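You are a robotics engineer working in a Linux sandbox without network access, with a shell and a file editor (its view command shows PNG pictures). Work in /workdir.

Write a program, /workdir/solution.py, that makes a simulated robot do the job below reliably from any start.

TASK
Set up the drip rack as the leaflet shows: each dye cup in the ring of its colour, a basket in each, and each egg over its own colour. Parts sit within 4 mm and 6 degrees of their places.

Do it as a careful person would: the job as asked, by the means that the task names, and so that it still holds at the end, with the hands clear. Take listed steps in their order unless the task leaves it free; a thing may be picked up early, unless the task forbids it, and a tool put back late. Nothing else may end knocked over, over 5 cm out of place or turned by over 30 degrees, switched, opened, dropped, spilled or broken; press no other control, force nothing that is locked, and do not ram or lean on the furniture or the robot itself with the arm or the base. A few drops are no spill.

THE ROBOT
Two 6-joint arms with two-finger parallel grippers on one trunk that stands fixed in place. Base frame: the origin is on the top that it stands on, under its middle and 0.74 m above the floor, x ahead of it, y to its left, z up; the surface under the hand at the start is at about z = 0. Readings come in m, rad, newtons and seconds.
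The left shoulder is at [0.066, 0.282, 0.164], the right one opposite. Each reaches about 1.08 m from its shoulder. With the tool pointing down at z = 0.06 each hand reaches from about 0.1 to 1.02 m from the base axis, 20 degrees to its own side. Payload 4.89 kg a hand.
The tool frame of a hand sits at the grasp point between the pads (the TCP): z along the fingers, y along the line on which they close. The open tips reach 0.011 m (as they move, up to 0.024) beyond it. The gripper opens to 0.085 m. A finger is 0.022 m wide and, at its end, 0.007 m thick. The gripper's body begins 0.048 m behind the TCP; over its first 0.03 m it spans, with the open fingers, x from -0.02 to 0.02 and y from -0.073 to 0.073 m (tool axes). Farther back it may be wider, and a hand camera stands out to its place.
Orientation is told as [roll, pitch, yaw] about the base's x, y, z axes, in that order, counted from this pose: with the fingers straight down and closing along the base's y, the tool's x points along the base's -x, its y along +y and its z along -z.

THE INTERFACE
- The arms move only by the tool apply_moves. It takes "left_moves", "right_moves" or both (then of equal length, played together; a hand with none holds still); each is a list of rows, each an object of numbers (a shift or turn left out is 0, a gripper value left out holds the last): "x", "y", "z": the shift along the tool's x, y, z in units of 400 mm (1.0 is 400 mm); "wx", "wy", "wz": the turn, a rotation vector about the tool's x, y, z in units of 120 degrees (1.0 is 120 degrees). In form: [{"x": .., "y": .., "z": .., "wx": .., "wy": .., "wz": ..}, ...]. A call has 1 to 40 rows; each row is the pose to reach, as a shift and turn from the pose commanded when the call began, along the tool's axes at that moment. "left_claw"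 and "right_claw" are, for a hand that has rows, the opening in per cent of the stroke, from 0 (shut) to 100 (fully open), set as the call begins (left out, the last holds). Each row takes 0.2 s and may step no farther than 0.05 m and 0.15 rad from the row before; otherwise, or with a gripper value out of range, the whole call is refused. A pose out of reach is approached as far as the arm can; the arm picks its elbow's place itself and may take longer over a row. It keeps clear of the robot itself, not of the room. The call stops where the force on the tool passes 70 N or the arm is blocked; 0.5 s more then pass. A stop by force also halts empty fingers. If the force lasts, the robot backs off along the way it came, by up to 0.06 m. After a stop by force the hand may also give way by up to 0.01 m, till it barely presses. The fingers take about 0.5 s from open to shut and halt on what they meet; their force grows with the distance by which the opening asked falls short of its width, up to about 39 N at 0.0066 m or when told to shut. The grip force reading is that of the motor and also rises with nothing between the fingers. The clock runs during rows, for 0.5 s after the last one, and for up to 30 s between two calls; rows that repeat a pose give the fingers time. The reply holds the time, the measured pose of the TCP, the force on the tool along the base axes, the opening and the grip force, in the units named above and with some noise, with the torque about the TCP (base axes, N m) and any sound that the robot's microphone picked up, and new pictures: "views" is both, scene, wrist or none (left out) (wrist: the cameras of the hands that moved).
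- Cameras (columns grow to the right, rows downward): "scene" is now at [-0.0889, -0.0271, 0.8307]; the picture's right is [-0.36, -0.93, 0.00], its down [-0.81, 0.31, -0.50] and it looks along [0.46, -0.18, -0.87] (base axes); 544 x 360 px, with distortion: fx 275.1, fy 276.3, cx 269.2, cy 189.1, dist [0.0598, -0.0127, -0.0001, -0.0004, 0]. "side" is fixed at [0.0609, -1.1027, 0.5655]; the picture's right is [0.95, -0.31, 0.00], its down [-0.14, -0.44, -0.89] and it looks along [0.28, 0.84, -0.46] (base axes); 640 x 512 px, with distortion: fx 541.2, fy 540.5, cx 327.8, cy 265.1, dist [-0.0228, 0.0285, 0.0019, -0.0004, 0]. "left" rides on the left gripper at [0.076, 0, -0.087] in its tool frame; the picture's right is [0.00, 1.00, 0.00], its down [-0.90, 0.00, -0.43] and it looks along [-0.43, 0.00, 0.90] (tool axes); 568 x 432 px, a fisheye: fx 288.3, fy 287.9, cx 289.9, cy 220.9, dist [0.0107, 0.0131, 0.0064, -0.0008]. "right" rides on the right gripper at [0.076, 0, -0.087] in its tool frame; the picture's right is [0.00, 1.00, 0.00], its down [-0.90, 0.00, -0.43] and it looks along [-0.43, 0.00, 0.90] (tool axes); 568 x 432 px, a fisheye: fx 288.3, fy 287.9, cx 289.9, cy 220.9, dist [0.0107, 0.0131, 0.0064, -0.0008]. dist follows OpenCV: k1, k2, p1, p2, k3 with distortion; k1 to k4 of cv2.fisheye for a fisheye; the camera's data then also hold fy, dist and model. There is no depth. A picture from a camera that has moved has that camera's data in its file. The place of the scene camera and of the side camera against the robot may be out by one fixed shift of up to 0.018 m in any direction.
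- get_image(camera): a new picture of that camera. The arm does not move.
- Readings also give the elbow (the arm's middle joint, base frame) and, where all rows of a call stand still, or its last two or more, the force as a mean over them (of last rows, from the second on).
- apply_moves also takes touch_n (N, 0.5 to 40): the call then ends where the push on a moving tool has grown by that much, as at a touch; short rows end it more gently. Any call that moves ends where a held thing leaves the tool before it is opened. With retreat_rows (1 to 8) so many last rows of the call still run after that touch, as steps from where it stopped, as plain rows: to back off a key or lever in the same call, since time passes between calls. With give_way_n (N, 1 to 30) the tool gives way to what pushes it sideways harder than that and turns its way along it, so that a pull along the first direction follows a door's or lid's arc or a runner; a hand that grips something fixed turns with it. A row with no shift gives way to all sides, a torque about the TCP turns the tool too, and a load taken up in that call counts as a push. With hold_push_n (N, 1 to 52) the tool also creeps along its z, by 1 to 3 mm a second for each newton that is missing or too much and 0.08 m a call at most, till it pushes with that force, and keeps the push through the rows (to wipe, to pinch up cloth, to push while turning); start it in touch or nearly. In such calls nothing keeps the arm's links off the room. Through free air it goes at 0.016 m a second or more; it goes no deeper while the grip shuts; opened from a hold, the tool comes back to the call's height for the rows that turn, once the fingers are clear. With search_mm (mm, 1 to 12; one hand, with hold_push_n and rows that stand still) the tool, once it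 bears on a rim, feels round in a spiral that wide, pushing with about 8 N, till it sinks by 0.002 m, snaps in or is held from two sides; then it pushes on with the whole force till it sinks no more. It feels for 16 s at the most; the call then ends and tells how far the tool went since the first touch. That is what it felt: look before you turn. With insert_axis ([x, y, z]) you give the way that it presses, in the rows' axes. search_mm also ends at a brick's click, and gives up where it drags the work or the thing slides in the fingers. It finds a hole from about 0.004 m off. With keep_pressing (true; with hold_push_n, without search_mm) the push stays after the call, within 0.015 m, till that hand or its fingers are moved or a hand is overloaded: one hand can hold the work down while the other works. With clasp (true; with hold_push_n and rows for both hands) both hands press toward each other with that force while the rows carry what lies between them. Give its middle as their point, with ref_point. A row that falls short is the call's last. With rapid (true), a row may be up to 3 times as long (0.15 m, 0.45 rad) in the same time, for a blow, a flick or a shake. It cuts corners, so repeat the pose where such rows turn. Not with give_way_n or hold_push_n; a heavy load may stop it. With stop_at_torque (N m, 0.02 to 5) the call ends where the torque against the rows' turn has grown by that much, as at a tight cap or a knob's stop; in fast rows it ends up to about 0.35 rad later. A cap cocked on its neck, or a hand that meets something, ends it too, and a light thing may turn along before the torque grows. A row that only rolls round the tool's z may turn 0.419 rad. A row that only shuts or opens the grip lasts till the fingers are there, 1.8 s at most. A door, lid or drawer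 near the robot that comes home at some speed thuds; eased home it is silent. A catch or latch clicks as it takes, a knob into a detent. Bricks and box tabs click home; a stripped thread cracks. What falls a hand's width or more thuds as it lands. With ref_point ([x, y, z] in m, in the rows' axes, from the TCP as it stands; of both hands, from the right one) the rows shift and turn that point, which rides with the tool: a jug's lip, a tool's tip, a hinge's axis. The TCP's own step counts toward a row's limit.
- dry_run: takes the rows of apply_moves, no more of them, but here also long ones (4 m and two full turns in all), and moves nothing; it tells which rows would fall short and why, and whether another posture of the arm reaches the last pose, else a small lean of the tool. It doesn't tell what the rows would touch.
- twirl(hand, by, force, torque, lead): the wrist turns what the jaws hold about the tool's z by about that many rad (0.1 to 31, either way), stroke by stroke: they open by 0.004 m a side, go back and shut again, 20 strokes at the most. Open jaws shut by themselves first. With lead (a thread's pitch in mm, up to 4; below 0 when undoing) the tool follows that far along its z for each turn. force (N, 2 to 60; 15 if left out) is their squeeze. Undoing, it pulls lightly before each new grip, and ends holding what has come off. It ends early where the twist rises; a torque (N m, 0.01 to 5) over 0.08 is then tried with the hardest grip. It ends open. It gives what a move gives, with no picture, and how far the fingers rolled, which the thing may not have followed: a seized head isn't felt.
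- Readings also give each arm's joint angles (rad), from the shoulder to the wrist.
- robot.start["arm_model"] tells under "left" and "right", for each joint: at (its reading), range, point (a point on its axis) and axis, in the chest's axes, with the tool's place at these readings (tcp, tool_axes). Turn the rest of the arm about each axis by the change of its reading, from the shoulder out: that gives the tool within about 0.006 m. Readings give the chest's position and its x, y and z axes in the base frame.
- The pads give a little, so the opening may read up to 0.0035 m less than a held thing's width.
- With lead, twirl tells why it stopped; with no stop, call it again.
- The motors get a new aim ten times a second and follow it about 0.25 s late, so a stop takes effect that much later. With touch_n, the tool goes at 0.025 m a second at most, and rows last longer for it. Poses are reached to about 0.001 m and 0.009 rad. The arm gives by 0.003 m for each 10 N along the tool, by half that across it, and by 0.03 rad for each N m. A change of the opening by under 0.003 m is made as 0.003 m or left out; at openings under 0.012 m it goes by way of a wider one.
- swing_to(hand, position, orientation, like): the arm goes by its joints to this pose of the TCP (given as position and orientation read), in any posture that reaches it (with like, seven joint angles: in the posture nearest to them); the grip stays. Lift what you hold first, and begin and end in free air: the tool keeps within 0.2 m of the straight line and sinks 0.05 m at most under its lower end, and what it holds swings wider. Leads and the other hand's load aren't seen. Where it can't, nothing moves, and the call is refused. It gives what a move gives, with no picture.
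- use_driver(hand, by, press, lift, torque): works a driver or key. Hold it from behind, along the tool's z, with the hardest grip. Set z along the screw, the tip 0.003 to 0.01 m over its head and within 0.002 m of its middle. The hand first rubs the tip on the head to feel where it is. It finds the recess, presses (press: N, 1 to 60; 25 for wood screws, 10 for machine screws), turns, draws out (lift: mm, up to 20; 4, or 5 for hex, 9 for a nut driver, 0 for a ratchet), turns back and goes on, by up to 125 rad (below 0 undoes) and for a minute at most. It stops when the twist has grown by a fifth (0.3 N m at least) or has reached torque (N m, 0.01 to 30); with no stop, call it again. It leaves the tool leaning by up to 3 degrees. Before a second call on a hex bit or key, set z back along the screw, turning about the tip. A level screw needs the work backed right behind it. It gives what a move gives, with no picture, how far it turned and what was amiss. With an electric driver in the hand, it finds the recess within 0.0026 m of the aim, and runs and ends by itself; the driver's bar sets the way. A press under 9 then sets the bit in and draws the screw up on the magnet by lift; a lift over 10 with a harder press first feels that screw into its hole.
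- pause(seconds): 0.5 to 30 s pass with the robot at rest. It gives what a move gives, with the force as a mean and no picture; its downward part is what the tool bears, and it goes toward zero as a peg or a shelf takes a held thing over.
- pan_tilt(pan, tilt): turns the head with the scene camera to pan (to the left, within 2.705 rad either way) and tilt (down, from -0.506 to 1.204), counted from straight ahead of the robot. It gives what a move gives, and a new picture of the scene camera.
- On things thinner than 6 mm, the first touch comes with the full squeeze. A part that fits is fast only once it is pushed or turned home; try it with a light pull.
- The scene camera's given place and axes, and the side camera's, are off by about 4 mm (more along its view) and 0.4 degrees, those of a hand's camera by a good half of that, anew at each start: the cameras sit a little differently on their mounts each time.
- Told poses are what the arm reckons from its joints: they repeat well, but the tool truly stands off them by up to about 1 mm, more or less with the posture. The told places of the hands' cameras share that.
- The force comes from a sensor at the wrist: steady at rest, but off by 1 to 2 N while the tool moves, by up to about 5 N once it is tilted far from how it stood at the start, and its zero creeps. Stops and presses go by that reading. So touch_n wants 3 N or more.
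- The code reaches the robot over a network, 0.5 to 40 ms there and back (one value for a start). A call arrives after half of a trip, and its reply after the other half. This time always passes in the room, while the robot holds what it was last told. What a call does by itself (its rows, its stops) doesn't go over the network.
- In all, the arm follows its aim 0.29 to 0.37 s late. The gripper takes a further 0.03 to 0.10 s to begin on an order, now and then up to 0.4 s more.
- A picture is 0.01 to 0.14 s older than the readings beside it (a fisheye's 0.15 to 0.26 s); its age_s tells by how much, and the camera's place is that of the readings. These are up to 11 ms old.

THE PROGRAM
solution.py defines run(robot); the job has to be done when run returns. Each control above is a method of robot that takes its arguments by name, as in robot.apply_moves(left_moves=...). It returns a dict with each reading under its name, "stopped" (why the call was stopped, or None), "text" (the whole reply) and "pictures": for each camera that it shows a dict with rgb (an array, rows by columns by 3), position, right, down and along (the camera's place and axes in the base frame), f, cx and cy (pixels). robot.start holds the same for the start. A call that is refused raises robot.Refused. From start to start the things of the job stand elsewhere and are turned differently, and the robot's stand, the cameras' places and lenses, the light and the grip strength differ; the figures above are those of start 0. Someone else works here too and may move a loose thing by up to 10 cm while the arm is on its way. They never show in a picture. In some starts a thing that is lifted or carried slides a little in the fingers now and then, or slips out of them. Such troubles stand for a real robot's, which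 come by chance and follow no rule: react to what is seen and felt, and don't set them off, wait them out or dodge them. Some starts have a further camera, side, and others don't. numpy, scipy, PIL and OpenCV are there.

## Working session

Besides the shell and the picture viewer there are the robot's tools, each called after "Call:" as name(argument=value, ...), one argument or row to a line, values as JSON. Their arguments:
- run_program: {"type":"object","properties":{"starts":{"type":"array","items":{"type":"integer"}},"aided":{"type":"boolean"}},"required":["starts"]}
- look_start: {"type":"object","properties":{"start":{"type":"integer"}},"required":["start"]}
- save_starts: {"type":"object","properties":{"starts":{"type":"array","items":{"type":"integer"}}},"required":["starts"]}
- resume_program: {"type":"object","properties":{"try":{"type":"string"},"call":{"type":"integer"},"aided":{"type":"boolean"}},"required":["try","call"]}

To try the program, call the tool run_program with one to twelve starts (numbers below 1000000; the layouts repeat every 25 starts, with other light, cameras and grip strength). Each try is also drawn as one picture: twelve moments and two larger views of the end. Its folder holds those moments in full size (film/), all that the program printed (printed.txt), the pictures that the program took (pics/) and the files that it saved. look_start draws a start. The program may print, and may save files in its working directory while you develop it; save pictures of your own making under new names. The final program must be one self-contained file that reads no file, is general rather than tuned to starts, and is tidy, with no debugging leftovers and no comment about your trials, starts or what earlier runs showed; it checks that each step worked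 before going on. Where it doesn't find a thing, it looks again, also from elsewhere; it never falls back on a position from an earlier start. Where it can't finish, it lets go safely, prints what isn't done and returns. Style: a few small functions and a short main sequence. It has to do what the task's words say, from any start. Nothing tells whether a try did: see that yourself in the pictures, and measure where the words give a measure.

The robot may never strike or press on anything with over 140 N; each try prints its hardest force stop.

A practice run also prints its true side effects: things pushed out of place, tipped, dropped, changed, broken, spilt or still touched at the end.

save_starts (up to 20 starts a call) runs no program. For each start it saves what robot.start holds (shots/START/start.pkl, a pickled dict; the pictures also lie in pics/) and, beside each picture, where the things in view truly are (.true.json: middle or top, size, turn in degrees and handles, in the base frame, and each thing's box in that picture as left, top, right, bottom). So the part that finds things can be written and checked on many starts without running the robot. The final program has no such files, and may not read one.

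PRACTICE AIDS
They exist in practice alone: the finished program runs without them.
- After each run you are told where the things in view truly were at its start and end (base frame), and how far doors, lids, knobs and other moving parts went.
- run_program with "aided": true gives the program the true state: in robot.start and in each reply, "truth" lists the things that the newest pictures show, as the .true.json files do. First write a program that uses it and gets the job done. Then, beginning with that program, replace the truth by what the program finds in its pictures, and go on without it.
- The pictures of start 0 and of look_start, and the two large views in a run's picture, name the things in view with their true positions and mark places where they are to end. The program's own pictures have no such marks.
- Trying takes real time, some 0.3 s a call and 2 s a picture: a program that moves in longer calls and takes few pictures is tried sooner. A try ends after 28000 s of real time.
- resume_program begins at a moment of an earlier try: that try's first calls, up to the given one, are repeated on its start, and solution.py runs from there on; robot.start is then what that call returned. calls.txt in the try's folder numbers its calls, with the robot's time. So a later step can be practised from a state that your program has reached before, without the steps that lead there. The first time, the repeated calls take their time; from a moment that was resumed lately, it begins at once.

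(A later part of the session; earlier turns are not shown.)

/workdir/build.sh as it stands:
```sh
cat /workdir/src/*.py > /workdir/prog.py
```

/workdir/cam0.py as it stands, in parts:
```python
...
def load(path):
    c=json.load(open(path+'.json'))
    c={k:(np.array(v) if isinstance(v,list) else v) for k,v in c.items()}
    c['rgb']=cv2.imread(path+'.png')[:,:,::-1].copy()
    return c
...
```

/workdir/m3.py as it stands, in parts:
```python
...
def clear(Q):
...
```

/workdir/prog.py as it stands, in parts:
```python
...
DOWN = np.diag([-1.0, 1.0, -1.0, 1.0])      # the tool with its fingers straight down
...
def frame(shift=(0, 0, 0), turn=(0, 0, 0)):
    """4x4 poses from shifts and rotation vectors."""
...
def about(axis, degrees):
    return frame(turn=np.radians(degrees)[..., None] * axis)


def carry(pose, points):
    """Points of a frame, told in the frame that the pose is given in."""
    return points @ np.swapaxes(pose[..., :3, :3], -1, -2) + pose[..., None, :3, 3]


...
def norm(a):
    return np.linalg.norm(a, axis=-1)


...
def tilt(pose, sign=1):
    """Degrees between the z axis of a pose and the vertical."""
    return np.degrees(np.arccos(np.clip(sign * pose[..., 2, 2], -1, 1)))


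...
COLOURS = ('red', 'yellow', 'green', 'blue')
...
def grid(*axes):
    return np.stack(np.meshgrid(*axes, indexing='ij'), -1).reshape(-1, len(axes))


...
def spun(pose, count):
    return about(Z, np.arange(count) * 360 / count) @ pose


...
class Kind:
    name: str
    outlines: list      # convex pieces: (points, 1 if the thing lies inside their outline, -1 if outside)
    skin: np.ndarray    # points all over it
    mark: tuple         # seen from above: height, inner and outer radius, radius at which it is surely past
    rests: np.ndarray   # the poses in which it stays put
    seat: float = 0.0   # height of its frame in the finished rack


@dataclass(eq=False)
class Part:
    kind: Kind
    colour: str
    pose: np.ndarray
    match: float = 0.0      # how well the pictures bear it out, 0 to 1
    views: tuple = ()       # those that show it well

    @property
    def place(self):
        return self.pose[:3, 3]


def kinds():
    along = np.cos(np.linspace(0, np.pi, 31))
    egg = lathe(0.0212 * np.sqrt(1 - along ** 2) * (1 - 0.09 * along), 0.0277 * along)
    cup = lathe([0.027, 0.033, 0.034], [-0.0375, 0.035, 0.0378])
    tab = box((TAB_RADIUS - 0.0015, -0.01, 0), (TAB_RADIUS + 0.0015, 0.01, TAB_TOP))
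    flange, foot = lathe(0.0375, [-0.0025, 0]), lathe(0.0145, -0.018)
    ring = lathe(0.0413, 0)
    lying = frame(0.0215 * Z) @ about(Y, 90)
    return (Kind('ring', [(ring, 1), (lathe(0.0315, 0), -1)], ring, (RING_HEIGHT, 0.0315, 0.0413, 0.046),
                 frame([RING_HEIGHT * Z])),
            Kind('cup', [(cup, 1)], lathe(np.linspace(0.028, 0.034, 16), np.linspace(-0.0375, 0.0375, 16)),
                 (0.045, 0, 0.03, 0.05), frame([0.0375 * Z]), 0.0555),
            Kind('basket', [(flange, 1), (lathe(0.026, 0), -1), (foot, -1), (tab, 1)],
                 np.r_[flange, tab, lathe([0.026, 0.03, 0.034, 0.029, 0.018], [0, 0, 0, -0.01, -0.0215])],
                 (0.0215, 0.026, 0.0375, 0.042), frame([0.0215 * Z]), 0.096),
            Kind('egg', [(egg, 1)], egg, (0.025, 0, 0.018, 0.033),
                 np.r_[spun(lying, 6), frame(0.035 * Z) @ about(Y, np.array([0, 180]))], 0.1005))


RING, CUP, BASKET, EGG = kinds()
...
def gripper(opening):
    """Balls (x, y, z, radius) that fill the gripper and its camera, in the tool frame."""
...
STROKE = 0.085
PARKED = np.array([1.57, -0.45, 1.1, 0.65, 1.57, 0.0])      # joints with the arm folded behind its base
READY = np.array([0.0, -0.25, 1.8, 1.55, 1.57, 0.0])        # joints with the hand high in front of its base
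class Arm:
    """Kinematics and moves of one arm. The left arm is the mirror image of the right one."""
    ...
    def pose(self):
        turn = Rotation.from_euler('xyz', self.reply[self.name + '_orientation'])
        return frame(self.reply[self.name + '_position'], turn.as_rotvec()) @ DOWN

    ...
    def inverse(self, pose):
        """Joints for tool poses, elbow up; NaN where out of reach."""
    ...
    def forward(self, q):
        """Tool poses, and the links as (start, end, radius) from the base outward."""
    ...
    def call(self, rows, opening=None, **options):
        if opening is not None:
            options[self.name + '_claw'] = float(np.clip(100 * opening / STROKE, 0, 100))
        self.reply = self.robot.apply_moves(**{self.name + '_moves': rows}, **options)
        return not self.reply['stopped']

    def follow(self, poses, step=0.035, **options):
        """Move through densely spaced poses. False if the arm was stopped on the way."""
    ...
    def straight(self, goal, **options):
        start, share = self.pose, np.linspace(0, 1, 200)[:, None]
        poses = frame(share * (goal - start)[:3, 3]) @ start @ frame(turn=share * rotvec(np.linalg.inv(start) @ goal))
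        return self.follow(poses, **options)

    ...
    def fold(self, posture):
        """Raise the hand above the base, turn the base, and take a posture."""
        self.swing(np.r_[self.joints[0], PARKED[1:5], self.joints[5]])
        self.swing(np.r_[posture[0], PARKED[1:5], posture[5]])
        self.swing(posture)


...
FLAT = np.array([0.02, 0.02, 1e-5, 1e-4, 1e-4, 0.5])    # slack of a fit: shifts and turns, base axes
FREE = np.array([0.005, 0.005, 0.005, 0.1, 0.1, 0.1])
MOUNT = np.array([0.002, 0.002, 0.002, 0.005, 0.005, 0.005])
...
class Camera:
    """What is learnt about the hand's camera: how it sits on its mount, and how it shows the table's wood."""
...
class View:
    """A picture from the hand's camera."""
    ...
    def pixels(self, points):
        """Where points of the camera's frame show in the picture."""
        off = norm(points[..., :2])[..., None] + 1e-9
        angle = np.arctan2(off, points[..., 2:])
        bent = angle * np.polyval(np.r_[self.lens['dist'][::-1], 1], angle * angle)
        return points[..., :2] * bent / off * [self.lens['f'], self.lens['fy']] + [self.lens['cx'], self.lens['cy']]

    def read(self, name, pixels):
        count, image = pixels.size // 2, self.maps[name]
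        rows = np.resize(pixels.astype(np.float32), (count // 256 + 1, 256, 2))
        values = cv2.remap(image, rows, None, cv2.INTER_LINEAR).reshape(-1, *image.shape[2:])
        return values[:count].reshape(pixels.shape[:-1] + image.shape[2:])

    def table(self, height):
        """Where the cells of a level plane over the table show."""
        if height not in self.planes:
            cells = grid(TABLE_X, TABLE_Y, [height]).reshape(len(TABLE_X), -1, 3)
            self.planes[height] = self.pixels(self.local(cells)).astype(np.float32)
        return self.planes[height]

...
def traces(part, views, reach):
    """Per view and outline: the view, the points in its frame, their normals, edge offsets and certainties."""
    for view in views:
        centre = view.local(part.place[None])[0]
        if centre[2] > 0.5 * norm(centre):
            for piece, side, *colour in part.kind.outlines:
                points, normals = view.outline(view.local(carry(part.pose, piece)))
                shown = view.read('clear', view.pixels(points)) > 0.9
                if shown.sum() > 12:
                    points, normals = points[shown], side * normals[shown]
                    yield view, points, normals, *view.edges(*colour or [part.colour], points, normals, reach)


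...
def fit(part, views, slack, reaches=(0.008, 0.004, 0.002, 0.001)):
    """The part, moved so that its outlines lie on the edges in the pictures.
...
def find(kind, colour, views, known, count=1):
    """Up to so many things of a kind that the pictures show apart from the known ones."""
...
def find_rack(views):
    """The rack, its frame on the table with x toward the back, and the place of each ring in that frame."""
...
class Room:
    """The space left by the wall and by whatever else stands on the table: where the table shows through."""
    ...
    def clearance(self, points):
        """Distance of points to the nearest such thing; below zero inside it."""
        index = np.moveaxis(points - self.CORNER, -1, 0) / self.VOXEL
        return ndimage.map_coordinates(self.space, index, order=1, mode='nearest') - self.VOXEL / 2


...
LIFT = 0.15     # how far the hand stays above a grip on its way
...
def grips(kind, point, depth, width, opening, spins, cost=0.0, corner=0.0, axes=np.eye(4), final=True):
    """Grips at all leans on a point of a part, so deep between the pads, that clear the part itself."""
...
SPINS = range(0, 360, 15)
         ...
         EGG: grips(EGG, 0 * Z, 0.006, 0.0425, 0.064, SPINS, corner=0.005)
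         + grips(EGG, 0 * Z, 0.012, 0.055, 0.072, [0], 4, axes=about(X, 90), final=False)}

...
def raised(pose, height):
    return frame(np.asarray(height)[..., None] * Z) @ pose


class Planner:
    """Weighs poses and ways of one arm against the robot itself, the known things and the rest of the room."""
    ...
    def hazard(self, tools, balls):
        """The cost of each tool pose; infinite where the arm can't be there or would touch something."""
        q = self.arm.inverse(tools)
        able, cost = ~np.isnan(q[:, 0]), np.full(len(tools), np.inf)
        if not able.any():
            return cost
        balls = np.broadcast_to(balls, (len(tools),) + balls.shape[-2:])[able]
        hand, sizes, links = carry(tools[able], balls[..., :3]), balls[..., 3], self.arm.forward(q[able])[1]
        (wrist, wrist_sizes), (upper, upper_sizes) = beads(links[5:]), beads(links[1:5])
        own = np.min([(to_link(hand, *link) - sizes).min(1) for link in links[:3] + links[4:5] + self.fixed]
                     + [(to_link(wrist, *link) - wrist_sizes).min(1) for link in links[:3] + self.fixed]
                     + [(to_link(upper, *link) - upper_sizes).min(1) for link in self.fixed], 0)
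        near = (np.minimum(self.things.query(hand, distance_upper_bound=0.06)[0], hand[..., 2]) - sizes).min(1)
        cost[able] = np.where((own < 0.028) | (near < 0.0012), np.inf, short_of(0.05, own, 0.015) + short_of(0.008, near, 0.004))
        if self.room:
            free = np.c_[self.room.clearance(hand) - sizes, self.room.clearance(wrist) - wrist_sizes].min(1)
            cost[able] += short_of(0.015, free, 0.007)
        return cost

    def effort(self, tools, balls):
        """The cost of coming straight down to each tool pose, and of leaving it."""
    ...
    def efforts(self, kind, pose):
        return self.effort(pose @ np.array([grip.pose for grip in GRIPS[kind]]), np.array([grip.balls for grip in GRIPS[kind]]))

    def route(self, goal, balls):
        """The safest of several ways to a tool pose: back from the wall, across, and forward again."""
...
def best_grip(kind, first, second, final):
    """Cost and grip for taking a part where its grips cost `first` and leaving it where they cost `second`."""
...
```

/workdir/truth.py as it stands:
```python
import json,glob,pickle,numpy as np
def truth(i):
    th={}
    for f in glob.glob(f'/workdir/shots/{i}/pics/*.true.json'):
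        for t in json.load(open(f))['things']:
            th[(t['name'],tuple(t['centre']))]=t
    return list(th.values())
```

View /workdir/tmp/a.png

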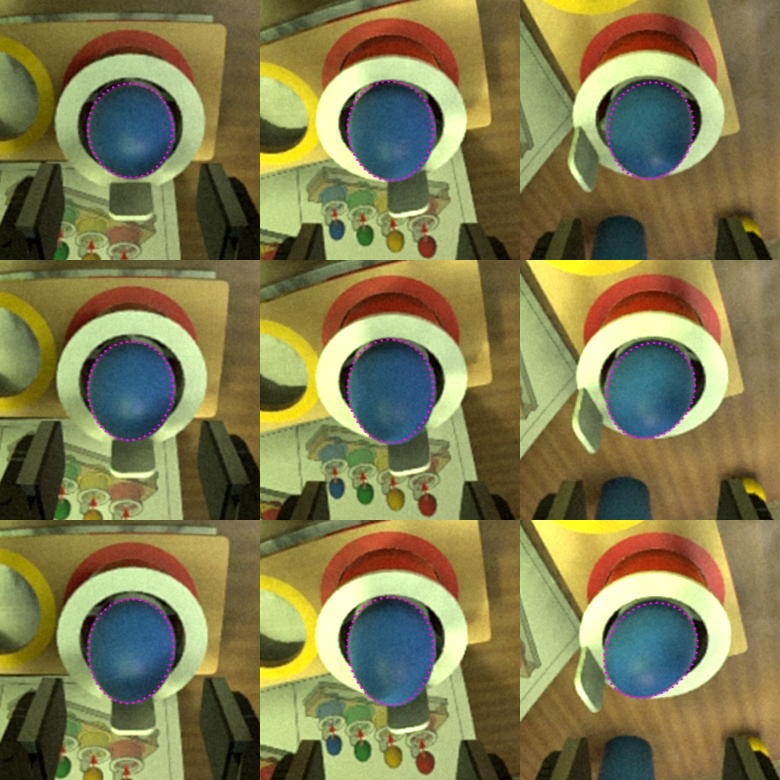

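```bash
cd /workdir && df -h . | tail -1; du -sh runs; ls runs/005_start0/pics | head -8; cat runs/005_start0/pics/$(ls runs/005_start0/pics | grep json | head -1); head -12 runs/005_start0/calls.txt | cut -c1-260; python3 - <<'E'
from truth import truth
seen=set()
for i in range(25):
    for t in truth(i):
        n=t['name']
        if n not in seen and not any(c in n for c in ('red','yellow','green','blue')): seen.add(n);print(i,{k:v for k,v in t.items() if k!='box'})
E
```

```text
/dev/vda        252G  2.5G   79G   4% /
617M	runs
000_left.json
000_left.png
000_right.json
000_right.png
000_scene.json
000_scene.png
000_side.json
000_side.png
{"position": [0.5911, 0.3141, 0.3883], "right": [-0.0009, 1.0, -0.0026], "down": [0.9027, 0.0019, 0.4304], "along": [0.4304, -0.0019, -0.9027], "f": 288.3, "cx": 289.9, "cy": 220.9, "fy": 287.9, "dist": [0.0107, 0.0131, 0.0064, -0.0008], "model": "fisheye", "age_s": 0.2}1 3.5 s apply_moves
2 6.4 s apply_moves
3 7.7 s apply_moves
4 9.0 s apply_moves
5 10.7 s apply_moves
6 12.9 s apply_moves
7 14.6 s apply_moves
8 15.7 s apply_moves
9 18.7 s apply_moves
10 19.9 s apply_moves
11 21.5 s apply_moves
12 22.9 s apply_moves
0 {'name': 'drip basket', 'centre': [0.202, -0.422, 0.026], 'size': [0.075, 0.073, 0.051], 'yaw': 161.0, 'tilt': 0, 'foot_top_z': [0.0, 0.051]}
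0 {'name': 'leaflet', 'centre': [0.591, -0.244, 0.133], 'size': [0.42, 0.193, 0.265], 'yaw': -88.0, 'tilt': 0, 'foot_top_z': [0.0, 0.265]}
0 {'name': 'drip rack', 'centre': [0.417, -0.205, 0.025], 'size': [0.38, 0.096, 0.05], 'yaw': -90.0, 'tilt': 0, 'foot_top_z': [0.0, 0.05]}
0 {'name': 'clear cover', 'centre': [0.412, 0.28, 0.054], 'size': [0.158, 0.142, 0.107], 'yaw': -90.0, 'tilt': 0, 'foot_top_z': [0.0, 0.107]}
0 {'name': 'egg holder', 'centre': [0.272, -0.205, 0.007], 'size': [0.27, 0.056, 0.014], 'yaw': -90.0, 'tilt': 0, 'foot_top_z': [0.0, 0.014]}
2 {'name': 'egg tray', 'centre': [0.435, 0.565, 0.021], 'size': [0.142, 0.126, 0.042], 'yaw': -90.0, 'tilt': 0, 'foot_top_z': [0.0, 0.042]}
2 {'name': 'steel post', 'centre': [0.262, 0.345, 0.066], 'size': [0.012, 0.012, 0.123], 'yaw': -90.0, 'tilt': 0, 'foot_top_z': [0.004, 0.127]}
3 {'name': 'thumb nut', 'centre': [0.272, -0.86, 0.008], 'size': [0.024, 0.024, 0.015], 'yaw': -90.0, 'tilt': 0, 'foot_top_z': [0.0, 0.015]}
6 {'name': 'striper base', 'centre': [0.306, -0.92, 0.059], 'size': [0.19, 0.152, 0.117], 'yaw': -90.0, 'tilt': 0, 'foot_top_z': [0.0, 0.117]}
8 {'name': 'carrying knob', 'centre': [0.262, -0.07, 0.017], 'size': [0.038, 0.038, 0.033], 'yaw': -90.0, 'tilt': 0, 'foot_top_z': [0.0, 0.033]}
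8 {'name': 'wooden block', 'centre': [0.262, -0.155, 0.017], 'size': [0.05, 0.05, 0.034], 'yaw': -90.0, 'tilt': 0, 'foot_top_z': [0.0, 0.034]}
18 {'name': 'purple felt pen', 'centre': [0.197, -1.054, 0.018], 'size': [0.09, 0.014, 0.014], 'yaw': 90.0, 'tilt': 0, 'foot_top_z': [0.011, 0.025]}
18 {'name': 'pen rest', 'centre': [0.197, -1.049, 0.009], 'size': [0.08, 0.028, 0.018], 'yaw': 90.0, 'tilt': 0, 'foot_top_z': [0.0, 0.018]}
```

```bash
cd /workdir && python3 - <<'E'
import re
p='src/15_shapes.py';s=open(p).read()
s=s.replace("""    views: tuple = ()       # those that show it well
""","""    views: tuple = ()       # those that show it well
    floor: float = -1.0     # below this height it is hidden in what holds it
""")
s=s.replace("""    seat: float = 0.0   # height of its frame in the finished rack
""","""    seat: float = 0.0   # height of its frame in the finished rack
    sunk: float = 0.0   # height up to which it is hidden there
""")
s=s.replace("frame([0.0375 * Z]), 0.0555)","frame([0.0375 * Z]), 0.0555, 0.055)").replace("frame([0.0215 * Z]), 0.096)","frame([0.0215 * Z]), 0.096, 0.088)").replace("np.array([0, 180]))], 0.1005))","np.array([0, 180]))], 0.1005, 0.098))")
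open(p,'w').write(s)
p='src/30_vision.py';s=open(p).read()
s=s.replace("""                shown = view.read('clear', view.pixels(points)) > 0.9
""","""                shown = view.read('clear', view.pixels(points)) > 0.9
                shown &= carry(view.told @ view.mount, points)[:, 2] > part.floor
""")
open(p,'w').write(s)
p='src/40_plan.py';s=open(p).read()
s=s.replace("""         + grips(EGG, 0 * Z, 0.012,""","""         + grips(EGG, 0 * Z, 0.003, 0.042, 0.054, SPINS, 3)
         + grips(EGG, 0 * Z, 0.012,""")
s=s.replace("(near < 0.0012)","(near < 0.0005)")
open(p,'w').write(s)
E
cat > src/50_job.py <<'E'
# ---------------------------------------------------------------- the job

NEAR = 0.05         # height of the last look before a grip or a release
SQUEEZE = 0.0035    # by how much the opening asked falls short of a part's width
DETOUR = 4          # cost of setting a part down on the way
SWEEP = np.r_[frame(grid([0.46], np.linspace(0.2, -0.85, 7), [0.33]), -np.pi / 2 * Z),
              frame(grid([0.33], np.linspace(-0.95, 0.1, 7), [0.33]), np.pi / 2 * Z)] @ DOWN
OVER_RACK = frame([(0, 0, 0.2), (-0.03, -0.06, 0.2), (-0.03, 0.06, 0.2), (0, 0, 0.2)]) @ about(Z, np.array([90, 0, 0, -90])) @ DOWN


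class Mishap(Exception):
    """A step didn't work out."""


def check(fine, trouble):
    if not fine:
        raise Mishap(trouble)


class Job:
    """The right arm at work, and what it knows of the table."""

    def __init__(self, robot):
        self.arm, spare = Arm(robot, 'right'), Arm(robot, 'left')
        spare.fold(PARKED)
        if not abs(self.arm.inverse(self.arm.pose) - self.arm.joints).max() < 0.1:
            self.arm.fold(READY)
        tool, links = spare.forward(spare.joints)
        self.fixed = links + [(links[-1][1], tool[:3, 3], 0.08)]
        self.camera, self.room, self.rack, self.slots, self.parts = Camera(), None, None, {}, []
        self.load = None        # the part in the hand, with its pose in the tool frame

    def planner(self, but=None):
        return Planner(self.arm, self.fixed, self.room, [part for part in [self.rack, *self.parts] if part not in (None, but)])

    def seat(self, kind, colour):
        return self.rack.pose @ frame(self.slots[colour] + kind.seat * Z)

    def move(self, goal, **options):
        check(self.arm.straight(goal, **options), 'the arm was stopped')

    def travel(self, goal):
        balls = gripper(self.arm.gap)
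        if self.load:
            balls = np.r_[balls, np.insert(carry(self.load.pose, self.load.kind.skin[::23]), 3, 0.01, 1)]
        cost, way = self.planner().route(goal, balls)
        check(cost < np.inf, 'no free way')
        check(self.arm.follow(way, step=0.04), 'the arm was stopped')

    def lower(self, goal):
        self.move(raised(goal, 0.04))
        self.arm.straight(goal, step=0.005, touch_n=5)
        check(norm(self.arm.pose[:3, 3] - goal[:3, 3]) < 0.004, 'something is in the way')

    def look(self, pose=None):
        if pose is not None:
            self.travel(pose)
        self.arm.call([{}, {}], views='wrist')
        return View(self.camera, self.arm.reply['pictures']['right'], self.arm.pose, self.arm.gap)

    def survey(self):
        views = [self.look(pose) for pose in SWEEP]
        if not self.rack:
            self.rack, self.slots = find_rack(views)
            views += [self.look(self.rack.pose @ pose) for pose in OVER_RACK]
            self.rack = fit(self.rack, views, np.r_[FLAT, MOUNT])
            for view in views:
                view.planes.clear()
        self.parts = [part for part in self.parts if part.floor > 0]
        for kind in (CUP, EGG, BASKET):
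            for colour, count in ([('white', 4)] if kind is BASKET else zip(COLOURS, [1] * 4)):
                count -= sum((part.kind, part.colour) == (kind, colour) for part in self.parts)
                self.parts += find(kind, colour, views, self.parts, count) if count else []
        self.room = Room(views, [self.rack, *self.parts], self.arm.base)

    def locate(self, part):
        """Look at a part again and make sure that it is still there."""
        seen = fit(part, [self.look()], FLAT)
        self.note('locate', seen)
        check(seen.match > 0.3 and norm(seen.place - part.place) < 0.008, f'the {part.colour} {part.kind.name} has gone')
        if part.floor < 0:
            part.pose = seen.pose

    def note(self, *what):
        pass

    def take(self, part, grip):
        self.travel(raised(part.pose @ grip.pose, LIFT))
        self.locate(part)
        self.move(raised(part.pose @ grip.pose, NEAR), opening=grip.opening)
        self.locate(part)
        self.lower(part.pose @ grip.pose)
        self.arm.call([{}] * 3, grip.width - SQUEEZE)
        self.parts.remove(part)
        self.load = Part(part.kind, part.colour, np.linalg.inv(grip.pose))
        self.view_load()
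        check(self.arm.gap > grip.width - SQUEEZE + 0.001, 'the grip missed')
        self.move(raised(self.arm.pose, LIFT), step=0.02)

    def view_load(self):
        view = self.look()
        seen = fit(replace(self.load, pose=self.arm.pose @ self.load.pose), [view], FREE)
        self.note('load', seen)

    def aim(self, grip, goals):
        """The best tool pose for leaving the load at one of some goals, and that goal."""
        drops = np.repeat(np.arange(0.001, 0.016, 0.002), len(goals))
        goals = np.tile(goals, (8, 1, 1))
        tools = raised(goals @ np.linalg.inv(self.load.pose), drops)
        costs = self.planner().effort(tools, grip.balls) + (drops / 0.008) ** 2
        best = np.argmin(costs)
        check(costs[best] < np.inf, 'no room to put it down')
        self.note('aim', costs[best], drops[best])
        return tools[best], goals[best]

    def put(self, grip, goal):
        self.view_load()
        tool, goal = self.aim(grip, goal @ spun(np.eye(4), 1 if self.load.kind is BASKET else 24))
        self.travel(raised(tool, LIFT))
        self.view_load()
        self.move(raised(tool, NEAR), step=0.02)
        self.view_load()
        self.lower(tool)
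        self.view_load()
        self.arm.call([{}] * 3, grip.opening)
        part, self.load = replace(self.load, pose=goal), None
        if goal[2, 3] > 0.05:
            part.floor = part.kind.sunk
        self.parts.append(part)
        self.move(raised(tool, NEAR), step=0.015)
        self.move(raised(tool, LIFT), opening=STROKE)
        self.locate(part)

    def stops(self, kind):
        """Poses on the freest spots of the table where a part can be set down."""
        spots = grid(np.linspace(-0.9, 0.12, 36), np.linspace(0.16, 0.55, 14), [0])[:, [1, 0, 2]]
        free = np.minimum(self.room.clearance(spots), self.planner().things.query(spots)[0]).clip(max=0.13)
        score = free - 0.5 * (norm(spots - self.arm.base) - 0.5) ** 2
        best = [band[np.argmax(score[band])] for band in np.split(np.arange(len(spots)), 3)]
        return [frame(spots[index]) @ rest for index in best if free[index] > 0.05 for rest in spun(kind.rests[0], 12)]

    def plan(self, part, colour, detours=False):
        """Cost, grip and goal of the best next move that brings a part toward its seat."""
        kind, planner, seat = part.kind, self.planner(part), self.seat(part.kind, colour)
        first, last = planner.efforts(kind, part.pose), planner.efforts(kind, raised(seat, 0.007 if kind is EGG else 0.001))
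        plans = [(*best_grip(kind, first, last, True), seat)]
        for stop in self.stops(kind) if detours and plans[0][0] > DETOUR + 3 else []:
            between = planner.efforts(kind, raised(stop, 0.001))
            cost, grip = best_grip(kind, first, between, False)
            plans.append((cost + DETOUR + best_grip(kind, between, last, True)[0], grip, stop))
        return min(plans, key=lambda plan: plan[0])

    def in_seat(self, kind, colour):
        return [part for part in self.parts if part.kind is kind and norm(part.place - self.seat(kind, colour)[:3, 3]) < 0.015]

    def wanted(self, kind):
        """Pairs of a part and the colour of the ring that it could go to."""
        return [(part, colour) for colour in COLOURS if not self.in_seat(kind, colour)
                for part in self.parts if part.kind is kind and part.floor < 0 and part.colour in (colour, 'white')]

    def bring(self, pairs):
        part, colour = min(pairs, key=lambda pair: self.plan(*pair)[0])
        cost, grip, goal = self.plan(part, colour, detours=True)
        self.note('plan', part, colour, cost, grip, goal)
        check(cost < np.inf, 'no grip')
        self.take(part, grip)
        self.put(grip, goal)

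    def let_go(self):
        self.arm.call([{}] * 3, STROKE if self.load else None)
        self.load = None
        self.arm.straight(raised(self.arm.pose, max(0.25 - self.arm.pose[2, 3], 0)), step=0.02)
        self.arm.call([{}] * 2, STROKE)

    def fill(self, kind):
        for _ in range(9):
            if not self.wanted(kind):
                return
            try:
                self.bring(self.wanted(kind))
            except Mishap as mishap:
                self.note('mishap', mishap, self.arm.reply['stopped'])
                self.let_go()
                self.survey()


def run(robot):
    job = Job(robot)
    job.survey()
    for kind in (CUP, BASKET, EGG):
        job.fill(kind)
E
cat > dev.py <<'E'
"""dev harness: logs estimates against the truth (never used for control)."""
import sys,pickle,time
import prog
from prog import *
OUT=None
def log(*a):
    print(*a,file=OUT,flush=True)
NAMES={'cup':'%s dye cup','egg':'%s egg'}
class Spy:
    def __init__(s,robot):
        s.r=robot;s.start=robot.start;s.Refused=robot.Refused;s.n=0;s.truth=[];s.known=[];s.pics=[];s.t=0;s.forces=[]
    def __getattr__(s,name):
        def f(**k):
            r=getattr(s.r,name)(**k);s.n+=1;s.t=r.get('time',s.t)
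            if r.get('stopped'): log('   #%d t%.0f STOP'%(s.n,s.t),r['stopped'][:150],np.round(r['right_position'],3),r['right_wrist_force'])
            snd=[l for l in r['text'].split('\n') if any(w in l.lower() for w in('sound','heard','thud','click','crack'))]
            if snd: log('   #%d t%.0f SOUND'%(s.n,s.t),snd)
            if r.get('pictures'):
                s.truth=r.get('truth') or []
                s.pics.append(dict(n=s.n,t=s.t,truth=s.truth,reply={k:v for k,v in r.items() if k.startswith('right_')}))
                for t in s.truth:
                    same=[u for u in s.known if u['name']==t['name']]
                    u=min(same,key=lambda u:norm(np.subtract(u['centre'],t['centre']))) if same else None
                    d=norm(np.subtract(u['centre'],t['centre'])) if u else 9
                    if u and (t['name']!='drip basket' or d<0.03):
                        if d>0.003 and not any(w in t['name'] for w in s.busy): log('   #%d t%.0f MOVED'%(s.n,s.t),t['name'],u['centre'],t['centre'],t['tilt'])
                        s.known.remove(u)
                    s.known.append(t)
            return r
        return f
    busy=()
def true_of(spy,p):
    n=NAMES[p.kind.name]%p.colour if p.kind.name in NAMES else 'drip '+p.kind.name
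    c=[t for t in spy.truth if t['name']==n]
    return min(c,key=lambda t:norm(p.place-t['centre'])) if c else None
def compare(spy,p):
    t=true_of(spy,p);s='%s %s m%.2f'%(p.colour,p.kind.name,p.match)
    if not t: return s+' at %s tilt %.1f'%(p.place.round(3),tilt(p.pose))
    c=p.place+(p.pose[:3,2]*0.004 if p.kind is BASKET else 0)
    s+=' err %s tilt %.1f/%d'%(((c-t['centre'])*1e3).round(1),tilt(p.pose),t['tilt'])
    if p.kind is BASKET: s+=' dyaw %.1f'%((np.degrees(np.arctan2(p.pose[1,0],p.pose[0,0]))-t['yaw']-90+180)%360-180)
    if p.kind is EGG and 30<tilt(p.pose)<150: s+=' dyaw %.1f'%((np.degrees(np.arctan2(p.pose[1,2],p.pose[0,2]))-t['yaw']+45)%90-45)
    return s
class DevJob(Job):
    def note(s,what,*a):
        spy=s.arm.robot
        if what in('locate','load','seen'):
            extra=''
            if what=='load':
                nom=replace(s.load,pose=s.arm.pose@s.load.pose);t=true_of(spy,nom)
                extra=' | held '+compare(spy,nom).split(' ',3)[3]+' gap %.1f F%.0f'%(s.arm.gap*1e3,s.arm.reply['right_grip_force'])
            log('  #%d'%spy.n,what,compare(spy,a[0]),extra)
            spy.pics[-1].setdefault('notes',[]).append((what,a[0].kind.name,a[0].colour,a[0].pose,s.load.pose if s.load else None,a[0].floor))
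        elif what=='plan':
            p,col,cost,g,goal=a;spy.busy=(p.colour+' '+('dye cup' if p.kind is CUP else 'egg'),) if p.kind is not BASKET else ('basket',)
            log('#%d t%.0f plan %s %s at %s -> %s %s cost %.1f grip %s lean %.0f'%(spy.n,spy.t,p.colour,p.kind.name,p.place.round(3),col,goal[:3,3].round(3),cost,g.group,tilt(p.pose@g.pose,-1)))
        elif what=='aim': log('  aim %.1f drop %.0f'%(a[0],a[1]*1e3))
        else: log('  #%d'%spy.n,what.upper(),*a)
    def survey(s):
        t0=time.time();super().survey()
        log('#%d survey %.0fs rack %.2f:'%(s.arm.robot.n,time.time()-t0,s.rack.match),' '.join('%s%s%.2f'%(p.colour[0],p.kind.name[0],p.match) for p in s.parts))
def main(robot,after=None):
    global OUT
    OUT=open('log.txt','w');spy=Spy(robot);jobs=[]
    def make(r):
        jobs.append(DevJob(r));return jobs[0]
    prog.Job=make
    try:
        prog.run(spy)
        if after: after(jobs[0],spy)
    except Exception:
        import traceback;log(traceback.format_exc());print('EXC',traceback.format_exc()[-300:])
    finally:
        prog.Job=Job
        j=jobs[0] if jobs else None
        pickle.dump(dict(pics=spy.pics,mount=j and j.camera.mount,rack=j and j.rack and j.rack.pose,slots=j and j.slots),open('log.pkl','wb'))
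E
cat > solution.py <<'E'
import sys
sys.path.insert(0,'/workdir')
import dev
def run(robot):
    dev.main(robot)
E
sh build.sh && python3 -c "import dev"
```

```text
(no output)
```

Call:
run_program(
  starts=[0],
  aided=true,
)

```text
start 0: the program ran to its end; ended at 1112 s after 561 calls; force stops 0; side effects: none; picture: runs/010_start0/film.png
truly, at the start (base frame, m): red dye cup middle [0.383, 0.049, 0.038], turned -63.0 degrees; drip basket middle [0.202, -0.422, 0.026], turned 161.0 degrees; red egg middle [0.179, -0.1, 0.021], turned 49.0 degrees; yellow dye cup middle [0.221, 0.135, 0.038], turned -82.0 degrees; drip basket middle [0.185, -0.534, 0.026], turned 110.0 degrees; yellow egg middle [0.39, 0.151, 0.021], turned 105.0 degrees; green dye cup middle [0.163, 0.009, 0.038], turned -145.0 degrees; drip basket middle [0.347, -0.502, 0.026], turned -87.0 degrees; green egg middle [0.41, -0.594, 0.021], turned 156.0 degrees; blue dye cup middle [0.518, 0.119, 0.038], turned -169.0 degrees; drip basket middle [0.602, -0.527, 0.026], turned 21.0 degrees; blue egg middle [0.28, 0.0, 0.021], turned 79.0 degrees; leaflet middle [0.591, -0.244, 0.133], turned -88.0 degrees; drip rack middle [0.417, -0.205, 0.025], turned -90.0 degrees; clear cover middle [0.412, 0.28, 0.054], turned -90.0 degrees; egg holder middle [0.272, -0.205, 0.007], turned -90.0 degrees
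truly, at the end (base frame, m): red dye cup middle [0.418, -0.073, 0.056], turned -144.0 degrees; drip basket middle [0.323, -0.56, 0.011], turned 144.0 degrees; red egg middle [0.416, -0.079, 0.117], turned 136.0 degrees; yellow dye cup middle [0.417, -0.162, 0.056], turned 150.0 degrees; drip basket middle [0.418, -0.338, 0.1], turned -84.0 degrees; yellow egg middle [0.416, -0.156, 0.049], turned 175.0 degrees; green dye cup middle [0.417, -0.25, 0.056], turned -94.0 degrees; drip basket middle [0.419, -0.074, 0.1], turned -101.0 degrees; green egg middle [0.421, -0.254, 0.049], turned 161.0 degrees; blue dye cup middle [0.417, -0.338, 0.056], turned -28.0 degrees; drip basket middle [0.415, -0.074, 0.117], turned -105.0 degrees; blue egg middle [0.417, -0.336, 0.1], turned -110.0 degrees; steel post middle [0.262, 0.245, 0.066], turned -90.0 degrees; clear cover middle [0.412, 0.28, 0.054], turned -90.0 degrees; wooden block middle [0.262, 0.245, 0.017], turned -90.0 degrees; carrying knob middle [0.262, 0.33, 0.017], turned -90.0 degrees
```

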